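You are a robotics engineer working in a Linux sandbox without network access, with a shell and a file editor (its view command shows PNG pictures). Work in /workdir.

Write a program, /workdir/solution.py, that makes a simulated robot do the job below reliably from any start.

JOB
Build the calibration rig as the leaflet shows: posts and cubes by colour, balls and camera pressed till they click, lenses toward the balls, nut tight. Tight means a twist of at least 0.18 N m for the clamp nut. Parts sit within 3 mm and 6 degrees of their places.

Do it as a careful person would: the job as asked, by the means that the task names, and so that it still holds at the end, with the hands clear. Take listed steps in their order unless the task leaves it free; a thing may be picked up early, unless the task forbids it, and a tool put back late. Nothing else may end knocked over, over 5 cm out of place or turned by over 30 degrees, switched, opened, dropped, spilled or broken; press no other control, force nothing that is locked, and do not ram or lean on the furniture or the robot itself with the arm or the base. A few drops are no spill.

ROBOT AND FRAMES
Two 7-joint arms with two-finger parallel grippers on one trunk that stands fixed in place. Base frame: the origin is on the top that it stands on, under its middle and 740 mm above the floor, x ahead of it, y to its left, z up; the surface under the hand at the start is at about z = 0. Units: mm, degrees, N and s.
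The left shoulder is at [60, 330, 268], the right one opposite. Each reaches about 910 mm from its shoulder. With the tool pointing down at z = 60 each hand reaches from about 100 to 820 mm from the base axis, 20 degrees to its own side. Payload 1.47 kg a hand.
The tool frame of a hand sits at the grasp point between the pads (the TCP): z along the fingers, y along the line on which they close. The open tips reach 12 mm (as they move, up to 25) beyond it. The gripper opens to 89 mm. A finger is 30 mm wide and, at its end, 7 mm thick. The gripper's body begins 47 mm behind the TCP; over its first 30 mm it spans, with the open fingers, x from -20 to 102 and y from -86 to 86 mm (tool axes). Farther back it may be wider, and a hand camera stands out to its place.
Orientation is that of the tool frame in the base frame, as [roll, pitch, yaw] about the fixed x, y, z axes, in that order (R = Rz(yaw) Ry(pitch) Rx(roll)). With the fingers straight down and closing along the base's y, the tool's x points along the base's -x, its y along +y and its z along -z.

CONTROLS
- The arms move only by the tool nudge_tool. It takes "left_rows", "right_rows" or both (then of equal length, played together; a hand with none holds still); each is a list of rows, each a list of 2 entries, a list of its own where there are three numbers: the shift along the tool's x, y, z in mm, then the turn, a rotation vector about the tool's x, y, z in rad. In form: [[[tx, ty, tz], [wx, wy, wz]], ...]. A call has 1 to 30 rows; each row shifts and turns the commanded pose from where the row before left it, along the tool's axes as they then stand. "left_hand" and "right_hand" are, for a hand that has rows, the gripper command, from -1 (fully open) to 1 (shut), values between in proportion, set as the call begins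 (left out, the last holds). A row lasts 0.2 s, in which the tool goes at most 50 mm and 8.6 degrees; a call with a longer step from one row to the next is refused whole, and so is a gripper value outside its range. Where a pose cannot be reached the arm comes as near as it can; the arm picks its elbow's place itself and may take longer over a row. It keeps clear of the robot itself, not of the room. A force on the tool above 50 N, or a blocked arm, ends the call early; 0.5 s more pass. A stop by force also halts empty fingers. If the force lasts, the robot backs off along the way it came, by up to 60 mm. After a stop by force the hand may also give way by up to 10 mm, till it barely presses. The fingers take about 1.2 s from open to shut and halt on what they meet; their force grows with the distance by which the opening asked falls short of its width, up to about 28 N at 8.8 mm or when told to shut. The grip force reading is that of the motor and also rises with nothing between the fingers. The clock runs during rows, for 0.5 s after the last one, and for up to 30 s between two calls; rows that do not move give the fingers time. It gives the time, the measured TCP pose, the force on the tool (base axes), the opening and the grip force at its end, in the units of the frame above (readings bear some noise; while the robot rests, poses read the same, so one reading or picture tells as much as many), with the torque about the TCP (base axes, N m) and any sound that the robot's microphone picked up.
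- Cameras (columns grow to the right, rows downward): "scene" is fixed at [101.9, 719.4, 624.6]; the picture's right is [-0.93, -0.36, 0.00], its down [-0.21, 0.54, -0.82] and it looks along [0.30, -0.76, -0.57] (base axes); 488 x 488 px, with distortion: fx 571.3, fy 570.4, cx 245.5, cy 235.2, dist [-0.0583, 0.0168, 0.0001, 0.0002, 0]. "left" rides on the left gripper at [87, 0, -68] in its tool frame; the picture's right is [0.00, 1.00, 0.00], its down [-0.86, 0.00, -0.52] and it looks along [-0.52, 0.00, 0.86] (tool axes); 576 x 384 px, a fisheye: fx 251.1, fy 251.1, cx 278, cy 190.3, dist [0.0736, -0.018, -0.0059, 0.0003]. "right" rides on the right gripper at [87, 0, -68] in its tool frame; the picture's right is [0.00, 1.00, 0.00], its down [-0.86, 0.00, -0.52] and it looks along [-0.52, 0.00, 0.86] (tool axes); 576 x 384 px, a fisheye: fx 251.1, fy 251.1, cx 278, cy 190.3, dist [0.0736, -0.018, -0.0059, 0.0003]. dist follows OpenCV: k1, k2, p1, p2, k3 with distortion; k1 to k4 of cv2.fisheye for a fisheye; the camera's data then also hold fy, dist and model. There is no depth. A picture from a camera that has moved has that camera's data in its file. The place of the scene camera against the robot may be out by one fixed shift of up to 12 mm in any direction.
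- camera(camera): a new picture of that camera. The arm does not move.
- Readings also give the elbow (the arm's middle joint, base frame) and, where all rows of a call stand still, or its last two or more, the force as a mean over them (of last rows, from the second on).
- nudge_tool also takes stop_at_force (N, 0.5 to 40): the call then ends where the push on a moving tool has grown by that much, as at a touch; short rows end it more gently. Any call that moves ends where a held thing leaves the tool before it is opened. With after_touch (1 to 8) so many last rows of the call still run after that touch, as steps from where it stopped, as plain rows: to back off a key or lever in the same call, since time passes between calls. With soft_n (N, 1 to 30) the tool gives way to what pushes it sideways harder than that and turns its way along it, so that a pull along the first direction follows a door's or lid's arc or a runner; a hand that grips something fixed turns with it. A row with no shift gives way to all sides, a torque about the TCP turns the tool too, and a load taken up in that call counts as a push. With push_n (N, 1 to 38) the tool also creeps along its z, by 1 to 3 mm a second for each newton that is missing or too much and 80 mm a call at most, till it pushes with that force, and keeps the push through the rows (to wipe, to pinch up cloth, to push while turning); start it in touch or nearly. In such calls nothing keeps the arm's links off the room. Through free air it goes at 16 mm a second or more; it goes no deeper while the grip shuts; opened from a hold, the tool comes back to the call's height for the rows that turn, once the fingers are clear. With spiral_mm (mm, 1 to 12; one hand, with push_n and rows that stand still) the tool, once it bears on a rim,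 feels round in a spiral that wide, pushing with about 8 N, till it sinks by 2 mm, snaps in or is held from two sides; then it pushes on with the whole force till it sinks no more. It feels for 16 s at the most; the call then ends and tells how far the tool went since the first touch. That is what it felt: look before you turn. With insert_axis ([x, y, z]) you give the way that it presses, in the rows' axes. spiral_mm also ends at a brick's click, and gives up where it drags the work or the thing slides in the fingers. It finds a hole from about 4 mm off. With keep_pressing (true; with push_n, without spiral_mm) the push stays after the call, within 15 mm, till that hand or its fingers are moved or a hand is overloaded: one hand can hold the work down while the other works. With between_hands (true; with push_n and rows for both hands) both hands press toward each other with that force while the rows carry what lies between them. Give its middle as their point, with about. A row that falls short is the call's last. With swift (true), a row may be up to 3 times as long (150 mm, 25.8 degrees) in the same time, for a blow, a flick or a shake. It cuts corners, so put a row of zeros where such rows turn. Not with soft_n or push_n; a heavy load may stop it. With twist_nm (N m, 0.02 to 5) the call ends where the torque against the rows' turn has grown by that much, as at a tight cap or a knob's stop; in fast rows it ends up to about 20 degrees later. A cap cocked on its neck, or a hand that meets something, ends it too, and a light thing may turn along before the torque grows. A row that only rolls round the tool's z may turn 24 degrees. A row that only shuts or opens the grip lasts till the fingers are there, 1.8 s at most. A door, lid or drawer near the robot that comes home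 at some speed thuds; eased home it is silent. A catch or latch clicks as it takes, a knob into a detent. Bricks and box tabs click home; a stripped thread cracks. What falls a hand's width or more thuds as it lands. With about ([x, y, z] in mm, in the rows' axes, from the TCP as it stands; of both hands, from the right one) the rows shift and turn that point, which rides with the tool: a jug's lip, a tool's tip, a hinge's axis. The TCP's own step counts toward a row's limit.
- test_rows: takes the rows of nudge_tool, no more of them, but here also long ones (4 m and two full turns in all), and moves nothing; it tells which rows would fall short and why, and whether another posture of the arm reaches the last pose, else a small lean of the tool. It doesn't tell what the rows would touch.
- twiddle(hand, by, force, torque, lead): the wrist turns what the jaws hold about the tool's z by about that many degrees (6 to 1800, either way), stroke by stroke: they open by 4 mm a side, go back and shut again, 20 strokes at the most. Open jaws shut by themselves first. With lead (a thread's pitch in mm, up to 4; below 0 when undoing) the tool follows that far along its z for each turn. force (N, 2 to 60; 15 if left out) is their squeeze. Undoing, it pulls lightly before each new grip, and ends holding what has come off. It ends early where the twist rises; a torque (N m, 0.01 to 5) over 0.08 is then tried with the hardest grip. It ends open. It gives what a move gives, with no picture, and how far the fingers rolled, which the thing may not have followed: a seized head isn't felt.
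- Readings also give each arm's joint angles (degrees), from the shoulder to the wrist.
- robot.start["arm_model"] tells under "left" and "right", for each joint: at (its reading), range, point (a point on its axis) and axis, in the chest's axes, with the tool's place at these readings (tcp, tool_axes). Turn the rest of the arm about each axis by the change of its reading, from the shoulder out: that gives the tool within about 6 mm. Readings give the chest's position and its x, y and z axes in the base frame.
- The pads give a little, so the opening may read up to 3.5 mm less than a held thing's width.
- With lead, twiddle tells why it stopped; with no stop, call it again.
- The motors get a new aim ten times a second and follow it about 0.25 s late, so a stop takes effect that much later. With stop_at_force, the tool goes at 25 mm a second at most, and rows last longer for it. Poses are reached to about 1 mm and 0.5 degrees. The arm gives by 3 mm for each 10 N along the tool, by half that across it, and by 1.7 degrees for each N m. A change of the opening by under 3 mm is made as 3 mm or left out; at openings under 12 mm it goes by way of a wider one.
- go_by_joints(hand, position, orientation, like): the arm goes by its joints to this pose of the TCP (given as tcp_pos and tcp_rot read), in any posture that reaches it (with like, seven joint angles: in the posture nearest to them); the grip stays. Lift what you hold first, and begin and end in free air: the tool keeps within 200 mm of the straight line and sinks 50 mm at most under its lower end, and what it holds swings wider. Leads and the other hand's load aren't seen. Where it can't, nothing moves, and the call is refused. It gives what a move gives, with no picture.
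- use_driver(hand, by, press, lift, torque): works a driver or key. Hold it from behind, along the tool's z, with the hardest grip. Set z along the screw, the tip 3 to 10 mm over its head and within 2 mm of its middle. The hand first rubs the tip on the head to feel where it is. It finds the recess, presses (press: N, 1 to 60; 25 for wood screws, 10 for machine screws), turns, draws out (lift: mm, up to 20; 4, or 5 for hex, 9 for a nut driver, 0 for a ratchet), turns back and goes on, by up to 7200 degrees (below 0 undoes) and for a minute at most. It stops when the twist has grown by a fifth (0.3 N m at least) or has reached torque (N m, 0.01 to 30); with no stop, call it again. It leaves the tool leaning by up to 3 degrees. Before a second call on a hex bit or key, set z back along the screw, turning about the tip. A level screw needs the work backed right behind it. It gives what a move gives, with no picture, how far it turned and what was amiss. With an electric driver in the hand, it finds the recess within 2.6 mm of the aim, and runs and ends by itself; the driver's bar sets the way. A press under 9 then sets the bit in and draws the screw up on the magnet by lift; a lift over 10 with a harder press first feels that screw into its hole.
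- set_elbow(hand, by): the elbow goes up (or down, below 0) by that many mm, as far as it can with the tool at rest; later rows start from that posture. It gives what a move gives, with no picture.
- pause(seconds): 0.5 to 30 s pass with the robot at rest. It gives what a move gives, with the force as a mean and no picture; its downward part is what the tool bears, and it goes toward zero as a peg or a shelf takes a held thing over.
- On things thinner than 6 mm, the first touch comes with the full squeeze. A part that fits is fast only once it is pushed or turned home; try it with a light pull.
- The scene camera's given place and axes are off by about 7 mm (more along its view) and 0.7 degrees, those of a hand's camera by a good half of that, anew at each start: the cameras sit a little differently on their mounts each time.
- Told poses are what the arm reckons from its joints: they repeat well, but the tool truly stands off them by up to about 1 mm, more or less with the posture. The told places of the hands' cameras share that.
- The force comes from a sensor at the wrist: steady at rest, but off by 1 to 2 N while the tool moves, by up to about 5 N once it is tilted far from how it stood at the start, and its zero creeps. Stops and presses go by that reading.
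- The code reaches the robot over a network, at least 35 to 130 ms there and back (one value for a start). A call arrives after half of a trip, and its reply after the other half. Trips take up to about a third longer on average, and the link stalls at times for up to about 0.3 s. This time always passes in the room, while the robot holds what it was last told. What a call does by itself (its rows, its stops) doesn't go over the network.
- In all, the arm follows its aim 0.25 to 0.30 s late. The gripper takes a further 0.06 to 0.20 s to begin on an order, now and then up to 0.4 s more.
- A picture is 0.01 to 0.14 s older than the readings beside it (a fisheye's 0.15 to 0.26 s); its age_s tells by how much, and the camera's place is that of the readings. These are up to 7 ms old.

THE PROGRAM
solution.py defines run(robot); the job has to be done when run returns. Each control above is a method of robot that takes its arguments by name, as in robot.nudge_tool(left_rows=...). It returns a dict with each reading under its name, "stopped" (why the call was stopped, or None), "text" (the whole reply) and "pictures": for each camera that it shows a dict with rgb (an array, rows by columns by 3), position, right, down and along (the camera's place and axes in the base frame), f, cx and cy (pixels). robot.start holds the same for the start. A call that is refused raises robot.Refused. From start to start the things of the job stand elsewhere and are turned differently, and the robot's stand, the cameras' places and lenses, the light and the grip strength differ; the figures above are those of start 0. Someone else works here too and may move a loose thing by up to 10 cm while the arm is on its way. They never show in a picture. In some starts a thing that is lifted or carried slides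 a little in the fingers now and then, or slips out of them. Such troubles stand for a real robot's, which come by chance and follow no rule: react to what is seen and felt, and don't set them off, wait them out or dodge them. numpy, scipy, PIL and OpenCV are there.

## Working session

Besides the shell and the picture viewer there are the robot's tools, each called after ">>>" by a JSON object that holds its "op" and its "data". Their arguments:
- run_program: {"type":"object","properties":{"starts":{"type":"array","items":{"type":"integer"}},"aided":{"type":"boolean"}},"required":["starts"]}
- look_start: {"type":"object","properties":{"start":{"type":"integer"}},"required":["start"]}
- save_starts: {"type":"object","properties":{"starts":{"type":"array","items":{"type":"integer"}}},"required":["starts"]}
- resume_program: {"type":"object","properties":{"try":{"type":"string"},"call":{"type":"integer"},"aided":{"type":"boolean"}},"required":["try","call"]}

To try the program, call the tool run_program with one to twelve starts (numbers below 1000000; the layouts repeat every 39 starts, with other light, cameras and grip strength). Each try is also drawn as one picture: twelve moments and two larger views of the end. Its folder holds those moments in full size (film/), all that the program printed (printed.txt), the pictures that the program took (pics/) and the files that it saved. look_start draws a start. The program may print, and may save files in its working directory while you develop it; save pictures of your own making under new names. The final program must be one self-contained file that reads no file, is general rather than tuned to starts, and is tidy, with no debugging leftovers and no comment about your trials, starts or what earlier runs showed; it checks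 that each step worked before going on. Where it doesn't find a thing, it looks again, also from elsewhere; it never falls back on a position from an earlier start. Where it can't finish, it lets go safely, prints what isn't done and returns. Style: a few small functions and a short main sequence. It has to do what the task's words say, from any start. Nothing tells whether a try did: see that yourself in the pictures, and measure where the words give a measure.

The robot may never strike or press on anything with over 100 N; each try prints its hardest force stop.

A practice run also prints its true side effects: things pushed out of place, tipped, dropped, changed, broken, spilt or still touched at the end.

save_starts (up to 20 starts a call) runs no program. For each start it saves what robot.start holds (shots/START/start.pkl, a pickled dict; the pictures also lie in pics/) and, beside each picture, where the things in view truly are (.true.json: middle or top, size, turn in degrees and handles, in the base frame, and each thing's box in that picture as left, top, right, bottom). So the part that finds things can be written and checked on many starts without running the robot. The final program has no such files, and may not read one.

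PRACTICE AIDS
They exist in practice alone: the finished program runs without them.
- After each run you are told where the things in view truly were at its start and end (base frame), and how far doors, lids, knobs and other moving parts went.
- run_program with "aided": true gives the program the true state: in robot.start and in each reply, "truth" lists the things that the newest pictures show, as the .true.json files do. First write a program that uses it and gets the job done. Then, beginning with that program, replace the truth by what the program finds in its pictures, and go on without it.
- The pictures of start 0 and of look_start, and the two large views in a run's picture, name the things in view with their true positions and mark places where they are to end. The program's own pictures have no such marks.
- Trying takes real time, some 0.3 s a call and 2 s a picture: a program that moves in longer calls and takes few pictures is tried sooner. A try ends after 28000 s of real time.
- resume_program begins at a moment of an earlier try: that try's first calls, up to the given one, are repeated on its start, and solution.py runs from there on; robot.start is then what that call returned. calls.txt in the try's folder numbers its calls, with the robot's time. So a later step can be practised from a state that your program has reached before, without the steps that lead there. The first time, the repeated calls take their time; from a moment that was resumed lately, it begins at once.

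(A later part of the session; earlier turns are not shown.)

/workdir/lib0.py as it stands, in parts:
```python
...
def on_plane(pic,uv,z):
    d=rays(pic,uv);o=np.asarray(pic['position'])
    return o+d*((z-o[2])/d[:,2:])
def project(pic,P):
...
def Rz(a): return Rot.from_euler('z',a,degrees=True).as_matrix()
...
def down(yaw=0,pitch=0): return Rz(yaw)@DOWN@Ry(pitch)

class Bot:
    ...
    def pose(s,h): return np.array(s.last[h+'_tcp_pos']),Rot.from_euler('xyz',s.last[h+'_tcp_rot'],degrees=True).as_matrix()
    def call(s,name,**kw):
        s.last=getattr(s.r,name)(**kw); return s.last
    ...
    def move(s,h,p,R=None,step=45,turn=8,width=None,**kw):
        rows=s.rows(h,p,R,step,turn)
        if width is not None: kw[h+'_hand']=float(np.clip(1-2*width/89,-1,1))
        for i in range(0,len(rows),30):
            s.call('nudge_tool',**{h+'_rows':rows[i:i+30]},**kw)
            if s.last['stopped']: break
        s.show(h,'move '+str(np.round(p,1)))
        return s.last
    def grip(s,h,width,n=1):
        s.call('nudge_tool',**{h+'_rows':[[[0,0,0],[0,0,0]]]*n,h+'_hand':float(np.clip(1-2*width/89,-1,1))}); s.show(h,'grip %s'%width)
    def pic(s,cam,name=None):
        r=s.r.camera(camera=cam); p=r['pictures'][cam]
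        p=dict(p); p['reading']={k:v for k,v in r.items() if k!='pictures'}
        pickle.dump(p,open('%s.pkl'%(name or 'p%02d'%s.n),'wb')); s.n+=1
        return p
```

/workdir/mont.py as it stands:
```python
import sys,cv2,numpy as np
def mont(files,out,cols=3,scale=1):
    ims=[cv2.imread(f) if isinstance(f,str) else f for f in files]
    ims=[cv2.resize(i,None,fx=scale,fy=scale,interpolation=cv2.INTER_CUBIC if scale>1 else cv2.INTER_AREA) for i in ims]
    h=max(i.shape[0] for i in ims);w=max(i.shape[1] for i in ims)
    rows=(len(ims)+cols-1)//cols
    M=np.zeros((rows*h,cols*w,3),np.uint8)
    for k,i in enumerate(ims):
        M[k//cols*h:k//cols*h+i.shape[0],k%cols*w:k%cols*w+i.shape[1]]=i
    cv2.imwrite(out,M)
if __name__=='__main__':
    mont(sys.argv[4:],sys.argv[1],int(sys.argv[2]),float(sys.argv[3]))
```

View /workdir/tmp/a.png

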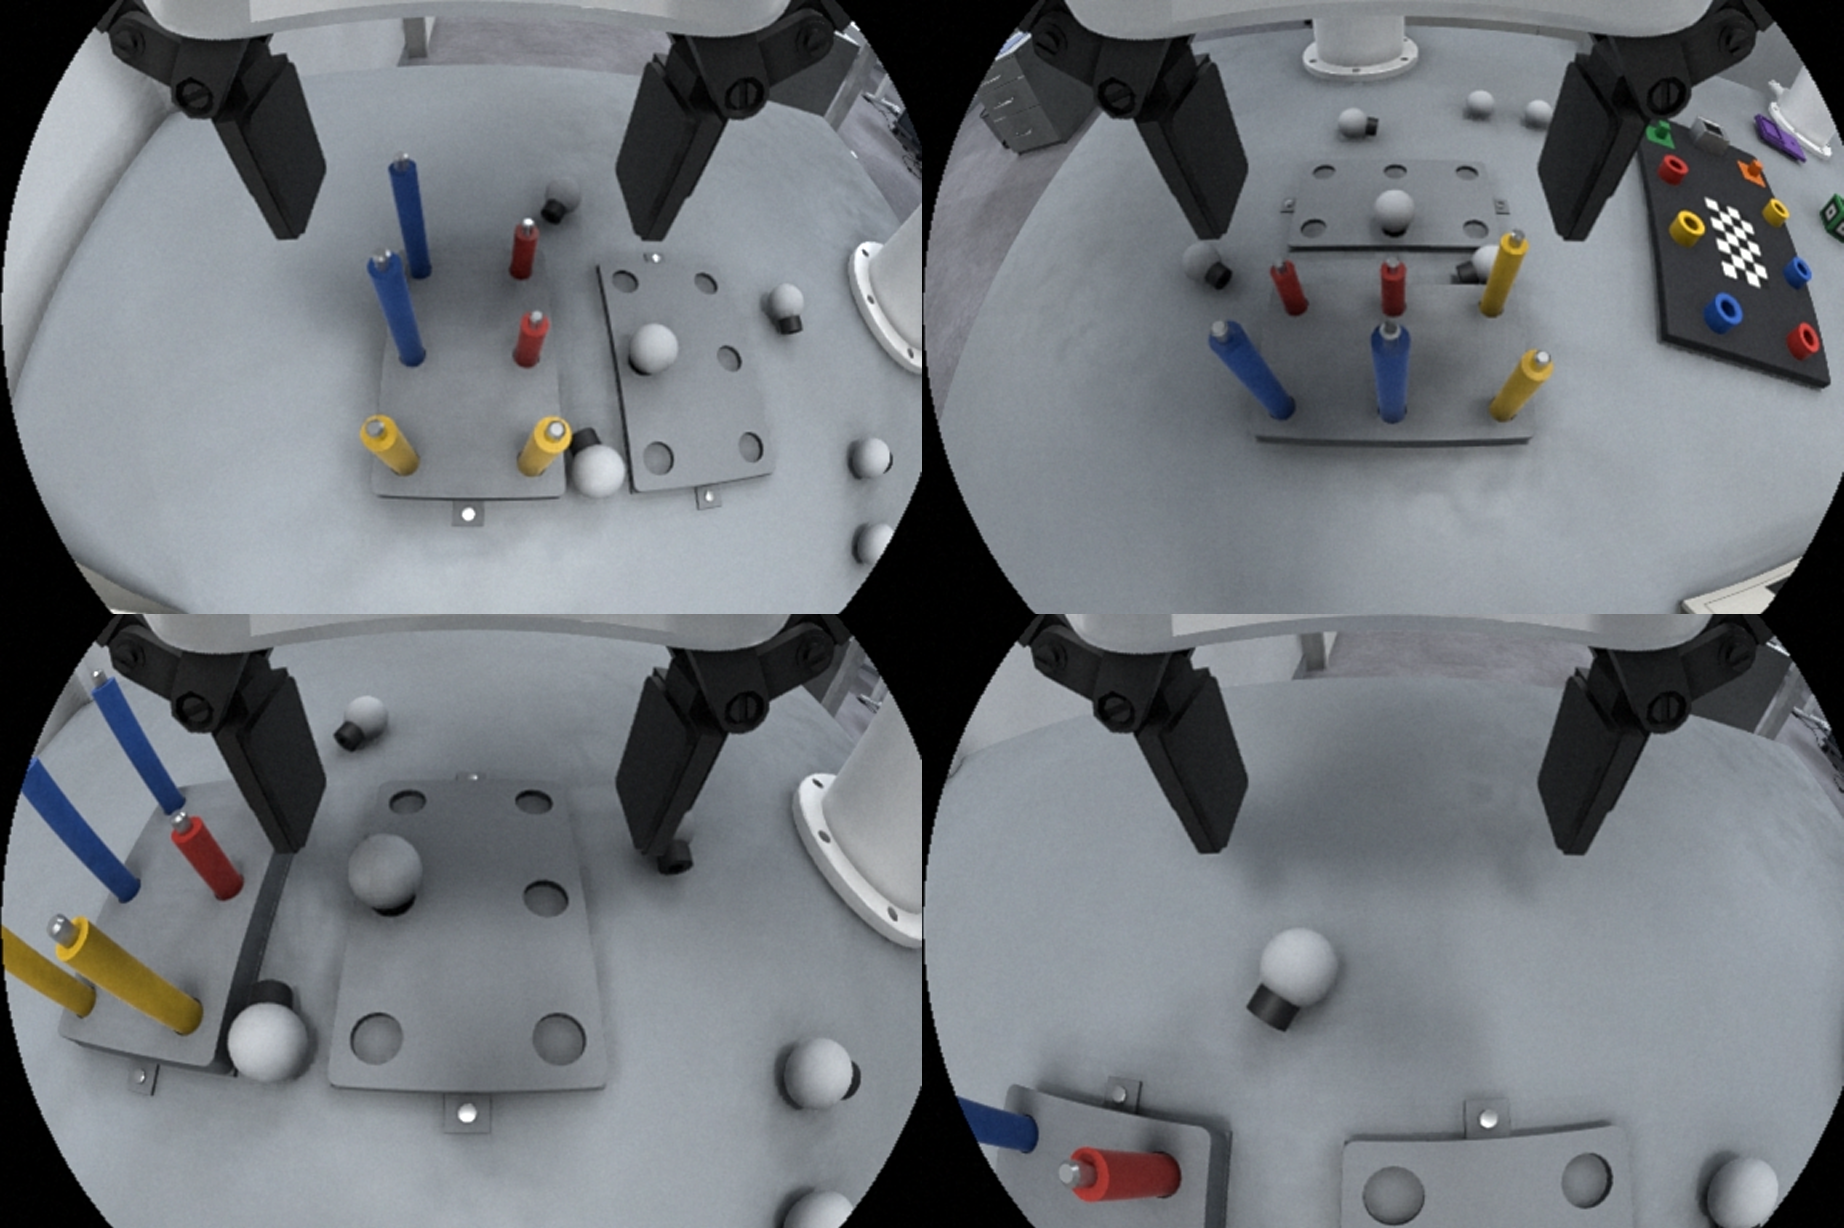

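View /workdir/tmp/b.png

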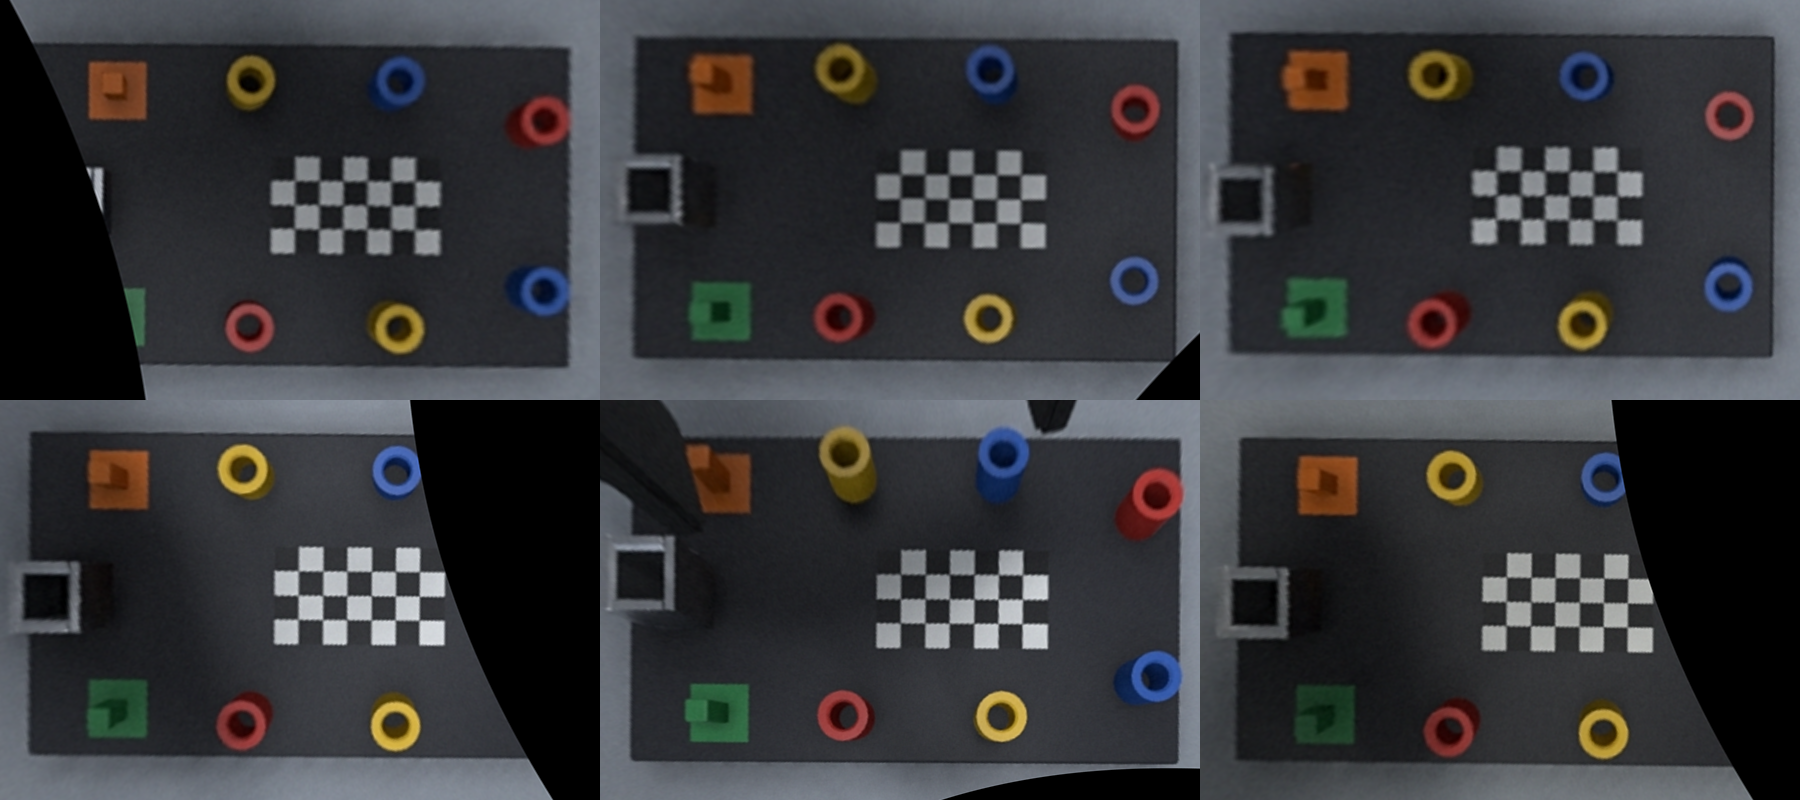

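View /workdir/runs/005_start0/film.png

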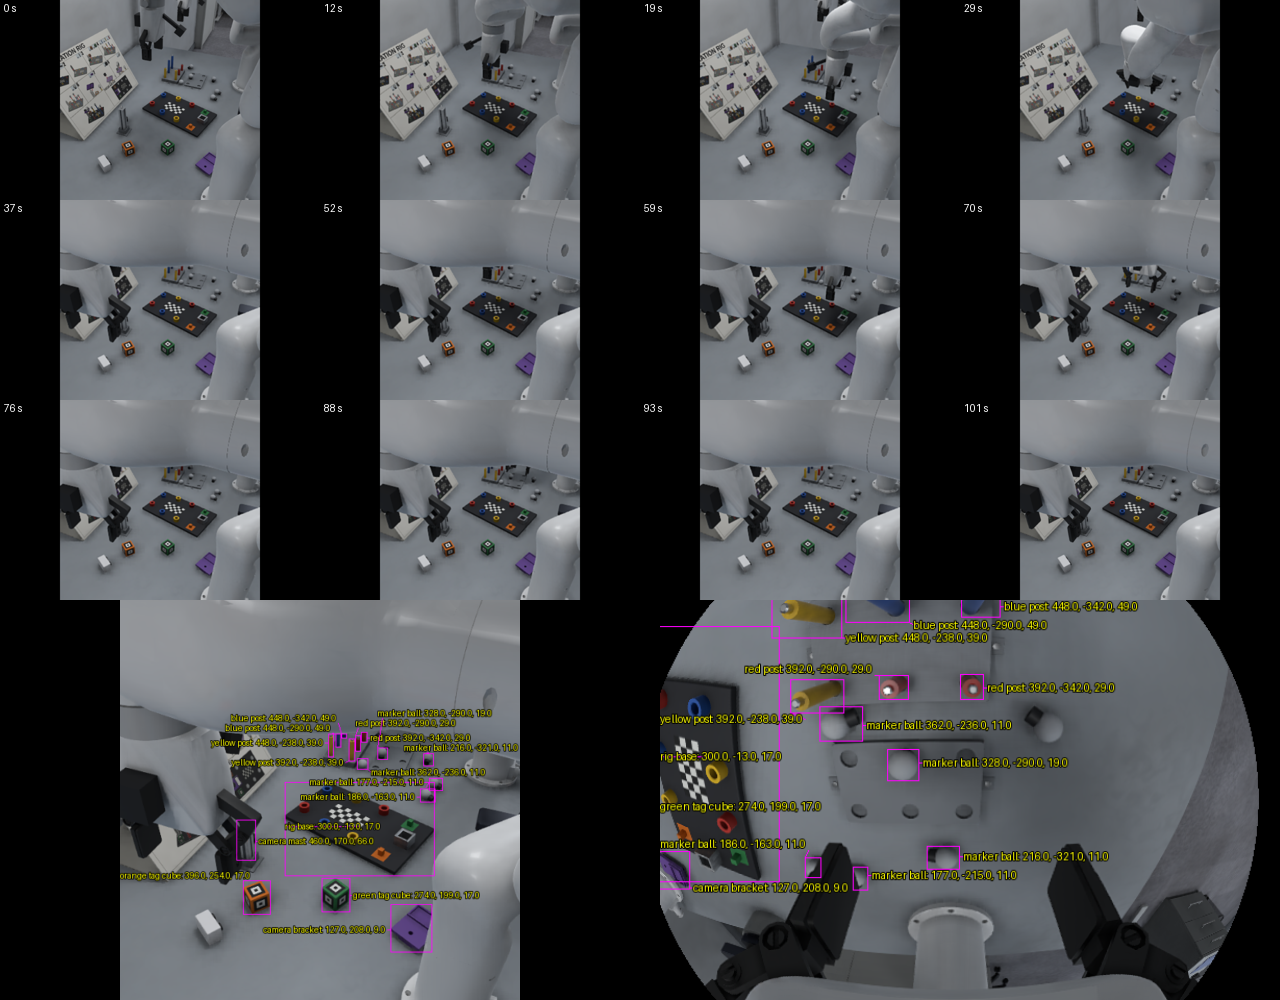

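```bash
cd /workdir; cat > meas.py <<'E'
exec(open('/workdir/lib0.py').read())
from scipy.optimize import least_squares
from scipy.ndimage import map_coordinates, gaussian_filter1d
from mont import mont
np.set_printoptions(precision=2,suppress=True,linewidth=150)
def corr(p,c):
    A=np.array([p['right'],p['down'],p['along']]).T
    B=A@Rot.from_rotvec(np.radians(c[3:6])).as_matrix()
    q=dict(p);q['position']=p['position']+A@c[:3];q['right'],q['down'],q['along']=B.T
    if len(c)>6: q['f']=p['f']+c[6];q['fy']=p['fy']+c[6];q['cx']=p['cx']+c[7];q['cy']=p['cy']+c[8]
    return q
def rectv(p,o,R,xr,yr,s=4):
    X,Y=np.meshgrid(np.arange(xr[0],xr[1],1/s),np.arange(yr[1],yr[0],-1/s))
    W=np.stack([X,Y,0*X],-1)@R.T+o
    uv=project(p,W).astype(np.float32)
    return cv2.remap(np.ascontiguousarray(p['rgb'][...,::-1]),uv[...,0],uv[...,1],cv2.INTER_CUBIC),W
def grid(im,xr,yr,s,step=10,gain=1.3):
    im=np.clip(im*gain,0,255).astype(np.uint8);o=im.copy()
    for x in range(int(np.ceil(xr[0]/step))*step,int(xr[1]),step):
        u=int(round((x-xr[0])*s));cv2.line(o,(u,0),(u,im.shape[0]),(0,255,255),1)
    for y in range(int(np.ceil(yr[0]/step))*step,int(yr[1]),step):
        v=int(round((yr[1]-y)*s));cv2.line(o,(0,v),(im.shape[1],v),(0,255,255),1)
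    im=cv2.addWeighted(im,.75,o,.25,0)
    for x in range(int(np.ceil(xr[0]/step))*step,int(xr[1]),step): cv2.putText(im,str(x),(int((x-xr[0])*s)+1,10),0,.35,(0,255,255))
    for y in range(int(np.ceil(yr[0]/step))*step,int(yr[1]),step): cv2.putText(im,str(y),(0,int((yr[1]-y)*s)-1),0,.35,(0,255,255))
    return im
E
cat > m1.py <<'E'
from meas import *
P=[pickle.load(open(f'runs/005_start0/p{i:02d}.pkl','rb')) for i in range(26)]
C=np.array([[x,y,0] for x in np.arange(-30,31,12.) for y in (-12,0,12)])
T=np.kron((np.indices((4,7)).sum(0)%2).astype(np.float32),np.ones((48,48),np.float32))
obs=[]
for i in range(20):
    im,W=rectv(P[i],np.array([300,-13,10]),Rz(-16),(-30,90),(-40,40))
    g=im.mean(2).astype(np.float32)
    m=cv2.matchTemplate(g,T,cv2.TM_CCOEFF_NORMED);_,sc,_,(u,v)=cv2.minMaxLoc(m)
    if sc<.8: print('skip',i,sc); continue
    c=np.array([[u+168+x*4-.5,v+96-y*4-.5] for x,y,_ in C],np.float32)
    c=cv2.cornerSubPix(cv2.GaussianBlur(g,(0,0),3),c,(16,16),(-1,-1),(3,50,.001))
    w=np.stack([map_coordinates(W[...,k],[c[:,1],c[:,0]],order=1) for k in range(3)],-1)
    obs.append((i,project(P[i],w)))
for n in (6,9):
    def res(x):
        out=[]
        for i,uv in obs:
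            c=x[5:5+n] if i<10 else x[5+n:]
            out.append((project(corr(P[i],c),C*x[4]@Rz(x[3]).T+x[:3])-uv).ravel())
        return np.concatenate(out)
    r=least_squares(res,[329,-21,10,-16,1]+[0]*2*n)
    print(r.x[:4],r.x[4],r.x[5:5+n],r.x[5+n:],np.std(r.fun))
    e=r.fun.reshape(len(obs),-1,2);print(e.mean(1).T,e.std(1).mean())
    if n==6: pickle.dump(r.x,open('cal0.pkl','wb'))
for p in P[:3]+P[10:12]:
    h='left' if any(p is q for q in P[:10]) else 'right'
    R=Rot.from_euler('xyz',p['reading'][h+'_tcp_rot'],degrees=True).as_matrix()
    print(R.T@(p['position']-p['reading'][h+'_tcp_pos']),(R.T@p['along']*100),(R.T@p['right']*100))
E
python3 m1.py
```

```text
[327.23 -21.05  11.08 -16.4 ] 0.9912926101180708 [ 1.48 -0.66  2.89 -0.26  0.13  0.12] [-2.81  2.9   4.65 -0.03  0.32 -0.12] 0.24056911727201125
[[-0.43 -0.01 -0.08  0.27  0.13  0.28  0.03 -0.01  0.01 -0.19  0.29  0.39  0.4  -0.35 -0.09  0.17 -0.19 -0.51  0.01 -0.12]
 [ 0.45 -0.22 -0.21 -0.07  0.08  0.12  0.06 -0.03 -0.11 -0.07 -0.17 -0.1  -0.1   0.04  0.13 -0.14  0.1   0.12  0.11  0.04]] 0.11794489336388944
[327.24 -21.03  11.13 -16.39] 0.9912694246221483 [ 1.45 -0.6   2.63 -0.21 -0.06  0.09  0.29 -0.9  -0.19] [-3.04  2.98  4.32  0.01 -0.11 -0.18  0.3  -2.16 -0.13] 0.23890208952194372
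[[-0.42 -0.   -0.08  0.25  0.12  0.27  0.04  0.01 -0.02 -0.16  0.29  0.4   0.4  -0.38 -0.11  0.2  -0.15 -0.49 -0.06 -0.09]
 [ 0.45 -0.2  -0.19 -0.07  0.07  0.13  0.06 -0.07 -0.12 -0.07 -0.18 -0.11 -0.1   0.03  0.14 -0.13  0.13  0.05  0.12  0.04]] 0.1174777029434475Traceback (most recent call last):
  File "/workdir/m1.py", line 28, in <module>
    R=Rot.from_euler('xyz',p['reading'][h+'_tcp_rot'],degrees=True).as_matrix()
                           ~~~~~~~~~~~~^^^^^^^^^^^^^^
KeyError: 'left_tcp_rot'
```

```bash
cd /workdir; sed -i 's/C\*x\[4\]@/C@/; s/for n in (6,9)/for n in (6,)/; /^for p in P\[:3\]/,$d' m1.py; cat >> m1.py <<'E'
print(P[0]['reading'])
x=r.x;Q=[corr(p,x[5:11] if i<10 else x[11:]) for i,p in enumerate(P)]
R=Rz(x[3]);o=x[:3]-R@[30,0,0];o[2]=0;print(o)
def edges(p,Pw,Nw,chan,sign,rng=3):
    a=project(p,Pw);T=np.cross([0,0,1],Nw);t=project(p,Pw+T*.1)-a;n=np.stack([t[:,1],-t[:,0]],1);n/=np.linalg.norm(n,axis=1,keepdims=True)
    n*=np.sign(((project(p,Pw+Nw*.1)-a)*n).sum(1))[:,None]
    s=np.arange(-rng-2,rng+2.01,.1);uv=a[:,None]+n[:,None]*s[None,:,None]
    v=map_coordinates(chan(p['rgb'].astype(float)),[uv[...,1],uv[...,0]],order=1)
    g=gaussian_filter1d(v,6,axis=1,order=1)[:,20:-20]*10*np.reshape(sign,(-1,1));k=g.argmax(1)
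    ok=(g.max(1)>6)&(k>0)&(k<g.shape[1]-1)&(a[:,1]>6)&(a[:,1]<230)&(np.hypot(*(a-[278,190]).T)<280)
    return a+n*s[20:-20][k][:,None],n,ok
def fit(model,x0,views,chan=lambda r:r.mean(2)):
    x=np.array(x0,float)
    for rng in (3,2,1.5,1.5):
        Pw,Nw,sg=model(x);E=[edges(p,Pw,Nw,chan,sg,rng) for p in views]
        r=least_squares(lambda x:np.concatenate([((project(p,model(x)[0])-e)*n).sum(1)[ok] for p,(e,n,ok) in zip(views,E)]),x,loss='cauchy',f_scale=.3);x=r.x
    return x,np.median(abs(r.fun)).round(2),len(r.fun)
a=np.linspace(0,2*np.pi,32,endpoint=False);U=np.stack([np.cos(a),np.sin(a),0*a],1)
def ring(x): return (np.vstack([U*x[3],U*x[4]])+x[:3])@R.T+o,np.vstack([U,U])@R.T,np.r_[-np.ones(32),np.ones(32)]
for c in ((-25,58),(45,58),(117,40),(-25,-58),(45,-58),(117,-40)): print(fit(ring,[*c,24,11.5,6.5],Q[:20]))
t=np.linspace(-.7,.7,7);SP=np.vstack([np.stack([1+0*t,t,0*t],1)@Rz(k).T for k in (0,90,180,270)]);SN=np.vstack([np.stack([1+0*t,0*t,0*t],1)@Rz(k).T for k in (0,90,180,270)])
def sq(x,sg=-1): return (SP*x[3]+x[:3])@R.T+o,SN@R.T,sg*np.ones(28)
for c in ((-90,57),(-90,-57)): print(fit(sq,[*c,10,14.5],Q[:20]),fit(sq,[*c,22,5],Q[:20]))
print(fit(sq,[-108,0,34,14.5],Q[:20]),fit(lambda x:sq(x,1),[-108,0,34,10.5],Q[:20]))
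print(fit(lambda x:((SP*[x[3],x[4],0]+x[:3])@R.T+o,SN@R.T,np.ones(28)),[0,0,10,135,80],Q[:20]))
E
python3 m1.py
```

```text
[327.28 -21.05  10.77 -16.4 ] 1652.132433038473 [ 1.58 -0.86  2.8  -0.29  0.11  0.11] [-2.83  2.54  4.59 -0.09  0.32 -0.12] 0.2783104161865741
[[-0.4  -0.03 -0.12  0.27  0.18  0.24  0.19 -0.15  0.02 -0.2   0.28  0.38  0.39 -0.34 -0.12  0.18 -0.08 -0.59  0.02 -0.12]
 [ 0.47 -0.2  -0.26 -0.16  0.01  0.2   0.09  0.   -0.08 -0.09 -0.16 -0.09 -0.08 -0.06  0.07 -0.04  0.14  0.14  0.09 -0.01]] 0.16960537870534448
{'stopped': None, 'text': 'taken', 'taken': ''}
[298.5  -12.58   0.  ]
(array([-23.08,  58.05,  24.24,  11.17,   6.23]), np.float64(0.21), 1152)
(array([47.05, 58.  , 24.28, 11.06,  6.43]), np.float64(0.2), 1132)
(array([115.07,  39.91,  24.65,  11.07,   6.36]), np.float64(0.29), 858)
(array([-22.86, -58.17,  25.  ,  11.07,   6.41]), np.float64(0.3), 1126)
(array([ 47.07, -58.2 ,  24.69,  11.16,   6.28]), np.float64(0.3), 1149)
(array([115.09, -40.17,  24.38,  11.07,   6.46]), np.float64(0.2), 823)
(array([-88.12,  56.05,  10.93,  14.23]), np.float64(0.2), 485) (array([-88.17,  56.02,  24.19,   4.66]), np.float64(0.3), 346)
(array([-88.08, -56.13,  11.44,  14.21]), np.float64(0.2), 361) (array([-88.04, -56.39,  24.96,   4.94]), np.float64(0.2), 228)
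(array([-106.32,    0.06,   32.55,   15.37]), np.float64(0.2), 298) (array([-106.25,   -0.19,   31.18,   10.28]), np.float64(0.2), 331)
(array([  1.79,   0.03,   9.32, 135.2 ,  80.19]), np.float64(0.2), 378)
```

```bash
cd /workdir; python3 - <<'E'
src=open('m1.py').read().split("print(P[0]['reading'])")[0]
exec(src)
x=r.x
W=np.array([(on_plane(corr(P[i],x[5:11] if i<10 else x[11:]),uv,x[2])-x[:3])@Rz(x[3]) for i,uv in obs])
print((W.mean(0)-C)[:,:2].T)
E
cat >> lib0.py <<'E'

_log=open('log.txt','w',buffering=1) if __name__!='meas' and __name__!='__main__' else None
if _log:
    import builtins
    def print(*a,**k): builtins.print(*a,**k,file=_log)
E
cat > e3.py <<'E'
def shot(b,h,cam=None):
    b.call('pause',seconds=0.5); b.pic(cam or h)
def run(robot):
    b=Bot(robot); h='left'
    b.move('right',[330,-150,300],down(0)); b.move('right',[300,-90,330],down(-90)); b.move('right',[300,-90,330],down(-90,60));b.move('right',[300,-60,200],down(-90,105))
    b.move(h,[330,200,200],down(90))
    for name,p,yaw,z,w in (('cube',[274,199],65,38,34),('camera',[433,331],55,32,28),('nut',[481,118],90,26,27),('bracket',[127,208],156,30,56)):
        if name=='bracket': break
        R=down(yaw)
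        b.move(h,[*p,200],R,width=89)
        if name!='nut':
            b.move(h,np.r_[p,70]-R[:,0]*50,R); shot(b,h)
        b.move(h,[*p,70],R,width=w+22); shot(b,h)
        b.move(h,[*p,z],R,stop_at_force=8); b.grip(h,0); shot(b,h)
        p0,R0=b.pose(h)
        b.move(h,[*p,250],R); shot(b,h)
        b.move(h,[300,40,340],down(-90+360-91)); shot(b,h,'right')
        b.move(h,[300,10,340],down(270)); shot(b,h,'right')
        if name=='cube':
            b.move(h,[300,130,200],down(270)); shot(b,h,'right')
            b.move(h,[300,130,200],down(180)); shot(b,h,'right')
        b.move(h,[300,100,300],down(170))
        b.move(h,[*p,250],R)
        b.move(h,p0+[0,0,10],R0);b.move(h,p0,R0,stop_at_force=4);b.grip(h,w+22);b.move(h,[*p,200],R)
E
cat lib0.py e3.py > solution.py
```

```text
[327.28 -21.05  10.77 -16.4 ] 1652.132433038473 [ 1.58 -0.86  2.8  -0.29  0.11  0.11] [-2.83  2.54  4.59 -0.09  0.32 -0.12] 0.2783104161865741
[[-0.4  -0.03 -0.12  0.27  0.18  0.24  0.19 -0.15  0.02 -0.2   0.28  0.38  0.39 -0.34 -0.12  0.18 -0.08 -0.59  0.02 -0.12]
 [ 0.47 -0.2  -0.26 -0.16  0.01  0.2   0.09  0.   -0.08 -0.09 -0.16 -0.09 -0.08 -0.06  0.07 -0.04  0.14  0.14  0.09 -0.01]] 0.16960537870534448
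[[ 0.1   0.11  0.09  0.23  0.23  0.22  0.02  0.05  0.01  0.03  0.02  0.02 -0.13 -0.12 -0.13 -0.29 -0.31 -0.31]
 [ 0.12 -0.09 -0.11  0.03 -0.13 -0.07  0.1  -0.06 -0.11  0.08 -0.06 -0.09  0.12 -0.12 -0.07  0.04 -0.08 -0.11]]
```

>>> {"op": "run_program", "data": {"starts": [0]}}

```text
start 0: the program ran to its end; ended at 117 s after 86 calls; force stops 0; side effects: none; picture: runs/006_start0/film.png
truly, at the start (base frame, mm): rig base middle [300.0, -13.0, 17.0], turned -16.0 degrees; red post middle [392.0, -342.0, 29.0], turned -90.0 degrees; yellow post middle [392.0, -238.0, 39.0], turned -90.0 degrees; blue post middle [448.0, -290.0, 49.0], turned -90.0 degrees; red post middle [392.0, -290.0, 29.0], turned -90.0 degrees; blue post middle [448.0, -342.0, 49.0], turned -90.0 degrees; yellow post middle [448.0, -238.0, 39.0], turned -90.0 degrees; green tag cube middle [274.0, 199.0, 17.0], turned -115.0 degrees; orange tag cube middle [396.0, 254.0, 17.0], turned -39.0 degrees; camera mast middle [460.0, 170.0, 66.0], turned -90.0 degrees; camera bracket middle [127.0, 208.0, 9.0], turned -114.0 degrees; marker ball middle [186.0, -163.0, 11.0], turned 66.0 degrees; marker ball middle [177.0, -215.0, 11.0], turned 77.0 degrees; marker ball middle [216.0, -321.0, 11.0], turned 2.0 degrees; marker ball middle [362.0, -236.0, 11.0], turned -21.0 degrees; marker ball middle [328.0, -290.0, 19.0], turned -90.0 degrees
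truly, at the end (base frame, mm): rig base middle [300.0, -13.0, 17.0], turned -16.0 degrees; red post middle [392.0, -342.0, 29.0], turned -90.0 degrees; yellow post middle [392.0, -238.0, 39.0], turned -90.0 degrees; blue post middle [448.0, -290.0, 49.0], turned -90.0 degrees; red post middle [392.0, -290.0, 29.0], turned -90.0 degrees; blue post middle [448.0, -342.0, 49.0], turned -90.0 degrees; yellow post middle [448.0, -238.0, 39.0], turned -90.0 degrees; green tag cube middle [274.0, 199.0, 17.0], turned -115.0 degrees; orange tag cube middle [396.0, 254.0, 17.0], turned -39.0 degrees; camera mast middle [460.0, 170.0, 66.0], turned -90.0 degrees; camera bracket middle [127.0, 208.0, 9.0], turned -114.0 degrees; marker ball middle [186.0, -163.0, 11.0], turned 66.0 degrees; marker ball middle [177.0, -215.0, 11.0], turned 77.0 degrees; marker ball middle [216.0, -321.0, 11.0], turned 2.0 degrees; marker ball middle [362.0, -236.0, 11.0], turned -21.0 degrees; marker ball middle [328.0, -290.0, 19.0], turned -90.0 degrees
```

```bash
cd /workdir; ls runs/006_start0 | tr '\n' ' '; cut -c1-190 runs/006_start0/log.txt | sed 's/| .*allow.*//' | grep -A1 grip; python3 - <<'E'
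from meas import *
import glob
P=[pickle.load(open(f,'rb')) for f in sorted(glob.glob('runs/006_start0/p*.pkl'))]
def im(p): return np.ascontiguousarray(np.clip(p['rgb'][::-1,::-1,::-1]*1.3,0,255).astype(np.uint8))
mont([im(p)[:,100:480] for p in P],'tmp/a.png',5,1)
E
```

```text
calls.txt film film.png log.txt p00.pkl p01.pkl p02.pkl p03.pkl p04.pkl p05.pkl p06.pkl p07.pkl p08.pkl p09.pkl p10.pkl p11.pkl p12.pkl p13.pkl p14.pkl p15.pkl p16.pkl p17.pkl p18.pkl pics printed.txt solution.py grip 0 t 19.2 [273.8, 199.2, 38.9] [179.9, 0.0, -115.0] F [0.3, 0.1, 0.6] M [-0.01, 0.02, 0.0] w 33.8 g 27.2 stop None 
move [274 199 250] t 21.9 [273.1, 199.6, 249.8] [-179.5, 0.0, -115.1] F [0.3, -0.2, 0.6] M [0.02, 0.04, 0.02] w 33.8 g 27.7 stop None 
--
grip 56 t 47.5 [274.0, 198.9, 38.8] [-179.8, -0.1, -115.1] F [-0.1, -0.2, 0.0] M [0.03, -0.02, 0.01] w 56.2 g 0.1 stop None 
move [274 199 200] t 48.9 [274.2, 199.0, 199.9] [179.9, 0.1, -115.1] F [0.5, 0.0, 0.0] M [0.02, 0.06, 0.01] w 56.2 g 0.1 stop None 
--
grip 0 t 60.9 [433.6, 331.4, 31.9] [179.9, 0.0, -124.8] F [-0.3, 0.2, 0.2] M [-0.01, -0.04, 0.02] w 46.8 g 27.2 stop None 
move [433 331 250] t 63.6 [432.2, 330.9, 250.1] [180.0, -0.1, -124.8] F [-0.3, -0.1, -0.1] M [0.02, -0.05, 0.01] w 46.8 g 26.6 stop None 
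--
grip 50 t 80.7 [433.9, 331.0, 32.2] [179.9, 0.0, -124.5] F [0.1, 0.5, -0.2] M [-0.08, 0.01, 0.01] w 49.7 g 0.0 stop None 
move [433 331 200] t 82.1 [432.2, 330.4, 200.3] [-179.7, 0.3, -125.1] F [0.3, -0.4, -0.1] M [0.05, 0.06, 0.01] w 49.7 g 0.1 stop None 
--
grip 0 t 91.3 [480.5, 118.6, 31.4] [-180.0, 0.2, -90.0] F [-0.1, 0.4, 0.5] M [-0.07, 0.02, 0.01] w 28.4 g 28.0 stop None 
move [481 118 250] t 94.8 [480.1, 118.2, 248.8] [-180.0, 0.2, -90.0] F [0.1, -0.1, -0.5] M [0.02, 0.01, 0.02] w 28.4 g 27.8 stop None 
--
grip 49 t 115.2 [479.8, 118.8, 31.1] [180.0, 0.1, -89.7] F [-0.2, 0.0, 1.0] M [0.06, -0.01, 0.02] w 48.2 g 0.0 stop None 
move [481 118 200] t 116.6 [480.0, 118.5, 199.6] [-179.7, -0.1, -90.2] F [-0.1, 0.1, -0.4] M [-0.01, -0.01, 0.01] w 48.2 g 0.0 stop None 
```

View /workdir/tmp/a.png

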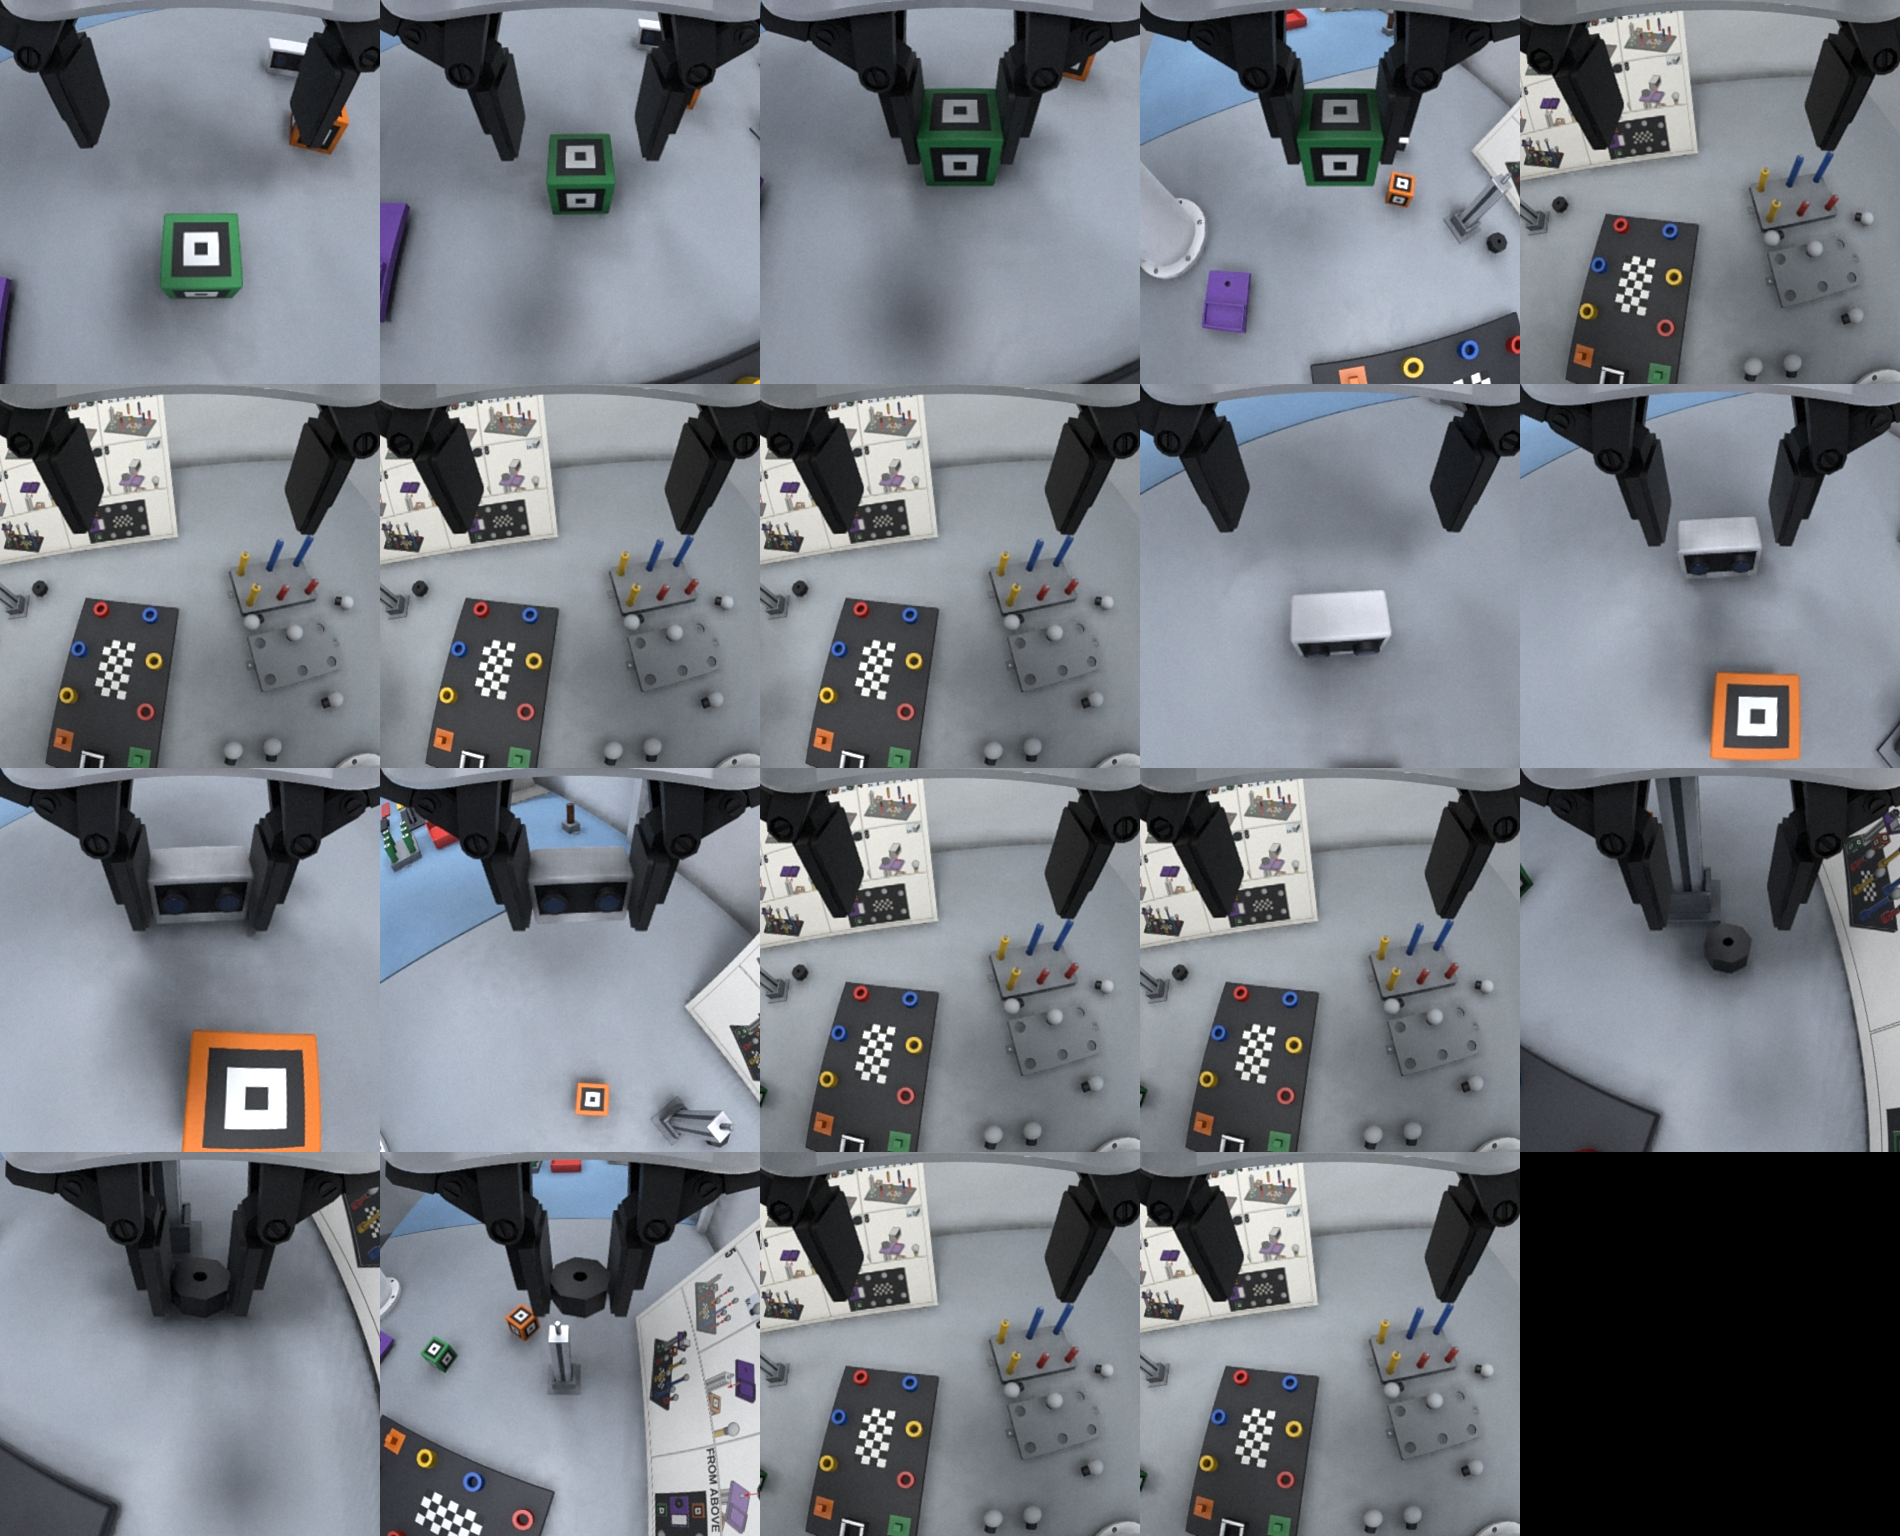

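```bash
cd /workdir; head -4 runs/006_start0/log.txt | cut -c1-700; grep -v "stop None" runs/006_start0/log.txt | tail -2| cut -c1-600;  grep "118  26" runs/006_start0/log.txt
```

```text
move [ 330 -150  300] t 3.0 [330.5, -151.0, 299.9] [-179.9, 0.0, -179.9] F [0.2, -0.2, 0.0] M [0.04, 0.03, 0.0] w 88.9 g 0.0 stop None | right joints allow a turn about the tool's z of: [10.0, -360.0]
move [300 -90 330] t 4.9 [326.4, -142.7, 303.2] [-179.9, 0.1, 169.3] F [0.3, -0.1, 0.1] M [0.02, 0.05, 0.0] w 88.9 g 0.0 stop None | right hand out of reach, approached as far as the arm can: row 2 (row 2: the arm would meet the robot's body; short by 4.0 mm and 4.0 degrees) / right joints allow a turn about the tool's z of: [0.0, -360.0]
move [300 -90 330] t 5.7 [326.4, -142.8, 303.2] [-179.9, 0.1, 169.3] F [0.3, 0.1, 0.1] M [-0.02, 0.05, 0.0] w 88.9 g 0.0 stop None | right hand out of reach, approached as far as the arm can: row 1 (row 1: the arm would meet the robot's body; short by 5.0 mm and 7.0 degrees) / right joints allow a turn about the tool's z of: [0.0, -360.0]
move [300 -60 200] t 6.5 [326.4, -142.9, 303.2] [179.7, -0.2, 169.3] F [0.5, 0.0, -0.1] M [0.0, 0.07, 0.0] w 88.9 g 0.0 stop None | right hand out of reach, approached as far as the arm can: row 1 (row 1: the arm would meet the robot's body; short by 8.0 mm and 7.0 degrees) / right joints allow a turn about the tool's z of: [0.0, -360.0]
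move [300  10 340] t 70.6 [298.9, 39.6, 339.8] [179.9, -0.2, 0.8] F [-0.5, -0.2, 0.0] M [0.03, -0.08, 0.01] w 0.0 g 22.4 stop stopped in row 1 (left hand): the held thing left the tool; the commanded pose is now the measured one | left joints allow a turn about the tool's z of: [230.0, -170.0] / stopped in row 1 (left hand): the held thing left the tool; the commanded pose is now the measured one
move [481 118  26] t 89.8 [481.4, 117.9, 31.2] [-180.0, 0.2, -90.0] F [-0.2, 0.3, 1.4] M [0.01, 0.0, 0.02] w 48.2 g 0.0 stop stopped in row 2 (left hand): the force on the tool changed by as much as was asked; the commanded pose now lies on the row's line, as far along as the tool got | left joints allow a turn about the tool's z of: [150.0, -280.0] / stopped in row 2 (left hand): the force on the tool changed by as much as was asked; the commanded pose now lies on the row's line, as far along as the tool got
move [481 118  26] t 89.8 [481.4, 117.9, 31.2] [-180.0, 0.2, -90.0] F [-0.2, 0.3, 1.4] M [0.01, 0.0, 0.02] w 48.2 g 0.0 stop stopped in row 2 (left hand): the force on the tool changed by as much as was asked; the commanded pose now lies on the row's line, as far along as the tool got | left joints allow a turn about the tool's z of: [150.0, -280.0] / stopped in row 2 (left hand): the force on the tool changed by as much as was asked; the commanded pose now lies on the row's line, as far along as the tool got
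```

```bash
cd /workdir; grep -B4 -A2 "held thing" runs/006_start0/log.txt | cut -c1-330 | sed 's/left joints allow.*//'; python3 mont.py tmp/a.png 3 1 runs/006_start0/film/0[678]*.png
```

```text
move [433 331  70] t 55.8 [433.8, 331.7, 69.5] [179.9, 0.0, -125.3] F [-0.1, 0.0, 0.0] M [0.0, -0.02, 0.01] w 50.0 g 0.1 stop None | 
move [433 331  32] t 59.1 [433.5, 331.5, 31.6] [179.9, 0.0, -124.8] F [-0.2, -0.1, -0.3] M [0.02, -0.03, 0.02] w 50.0 g 0.1 stop None | 
grip 0 t 60.9 [433.6, 331.4, 31.9] [179.9, 0.0, -124.8] F [-0.3, 0.2, 0.2] M [-0.01, -0.04, 0.02] w 46.8 g 27.2 stop None | 
move [433 331 250] t 63.6 [432.2, 330.9, 250.1] [180.0, -0.1, -124.8] F [-0.3, -0.1, -0.1] M [0.02, -0.05, 0.01] w 46.8 g 26.6 stop None | 
move [300  40 340] t 69.0 [298.4, 40.4, 340.0] [179.9, -0.2, -1.2] F [0.2, 0.3, 0.0] M [-0.03, 0.03, 0.01] w 26.6 g 1.4 stop stopped in row 16 (left hand): the held thing left the tool; the commanded pose is now the measured one | 
move [300  10 340] t 70.6 [298.9, 39.6, 339.8] [179.9, -0.2, 0.8] F [-0.5, -0.2, 0.0] M [0.03, -0.08, 0.01] w 0.0 g 22.4 stop stopped in row 1 (left hand): the held thing left the tool; the commanded pose is now the measured one | 
move [300 100 300] t 72.8 [299.2, 99.6, 299.8] [179.9, -0.2, -9.8] F [0.0, 0.3, -0.2] M [-0.03, -0.01, 0.02] w 0.0 g 21.7 stop None | 
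move [433 331 250] t 76.4 [434.3, 331.4, 250.0] [179.8, -0.1, -125.1] F [0.4, -0.3, -0.5] M [0.03, 0.05, 0.01] w 0.0 g 22.4 stop None | 
```

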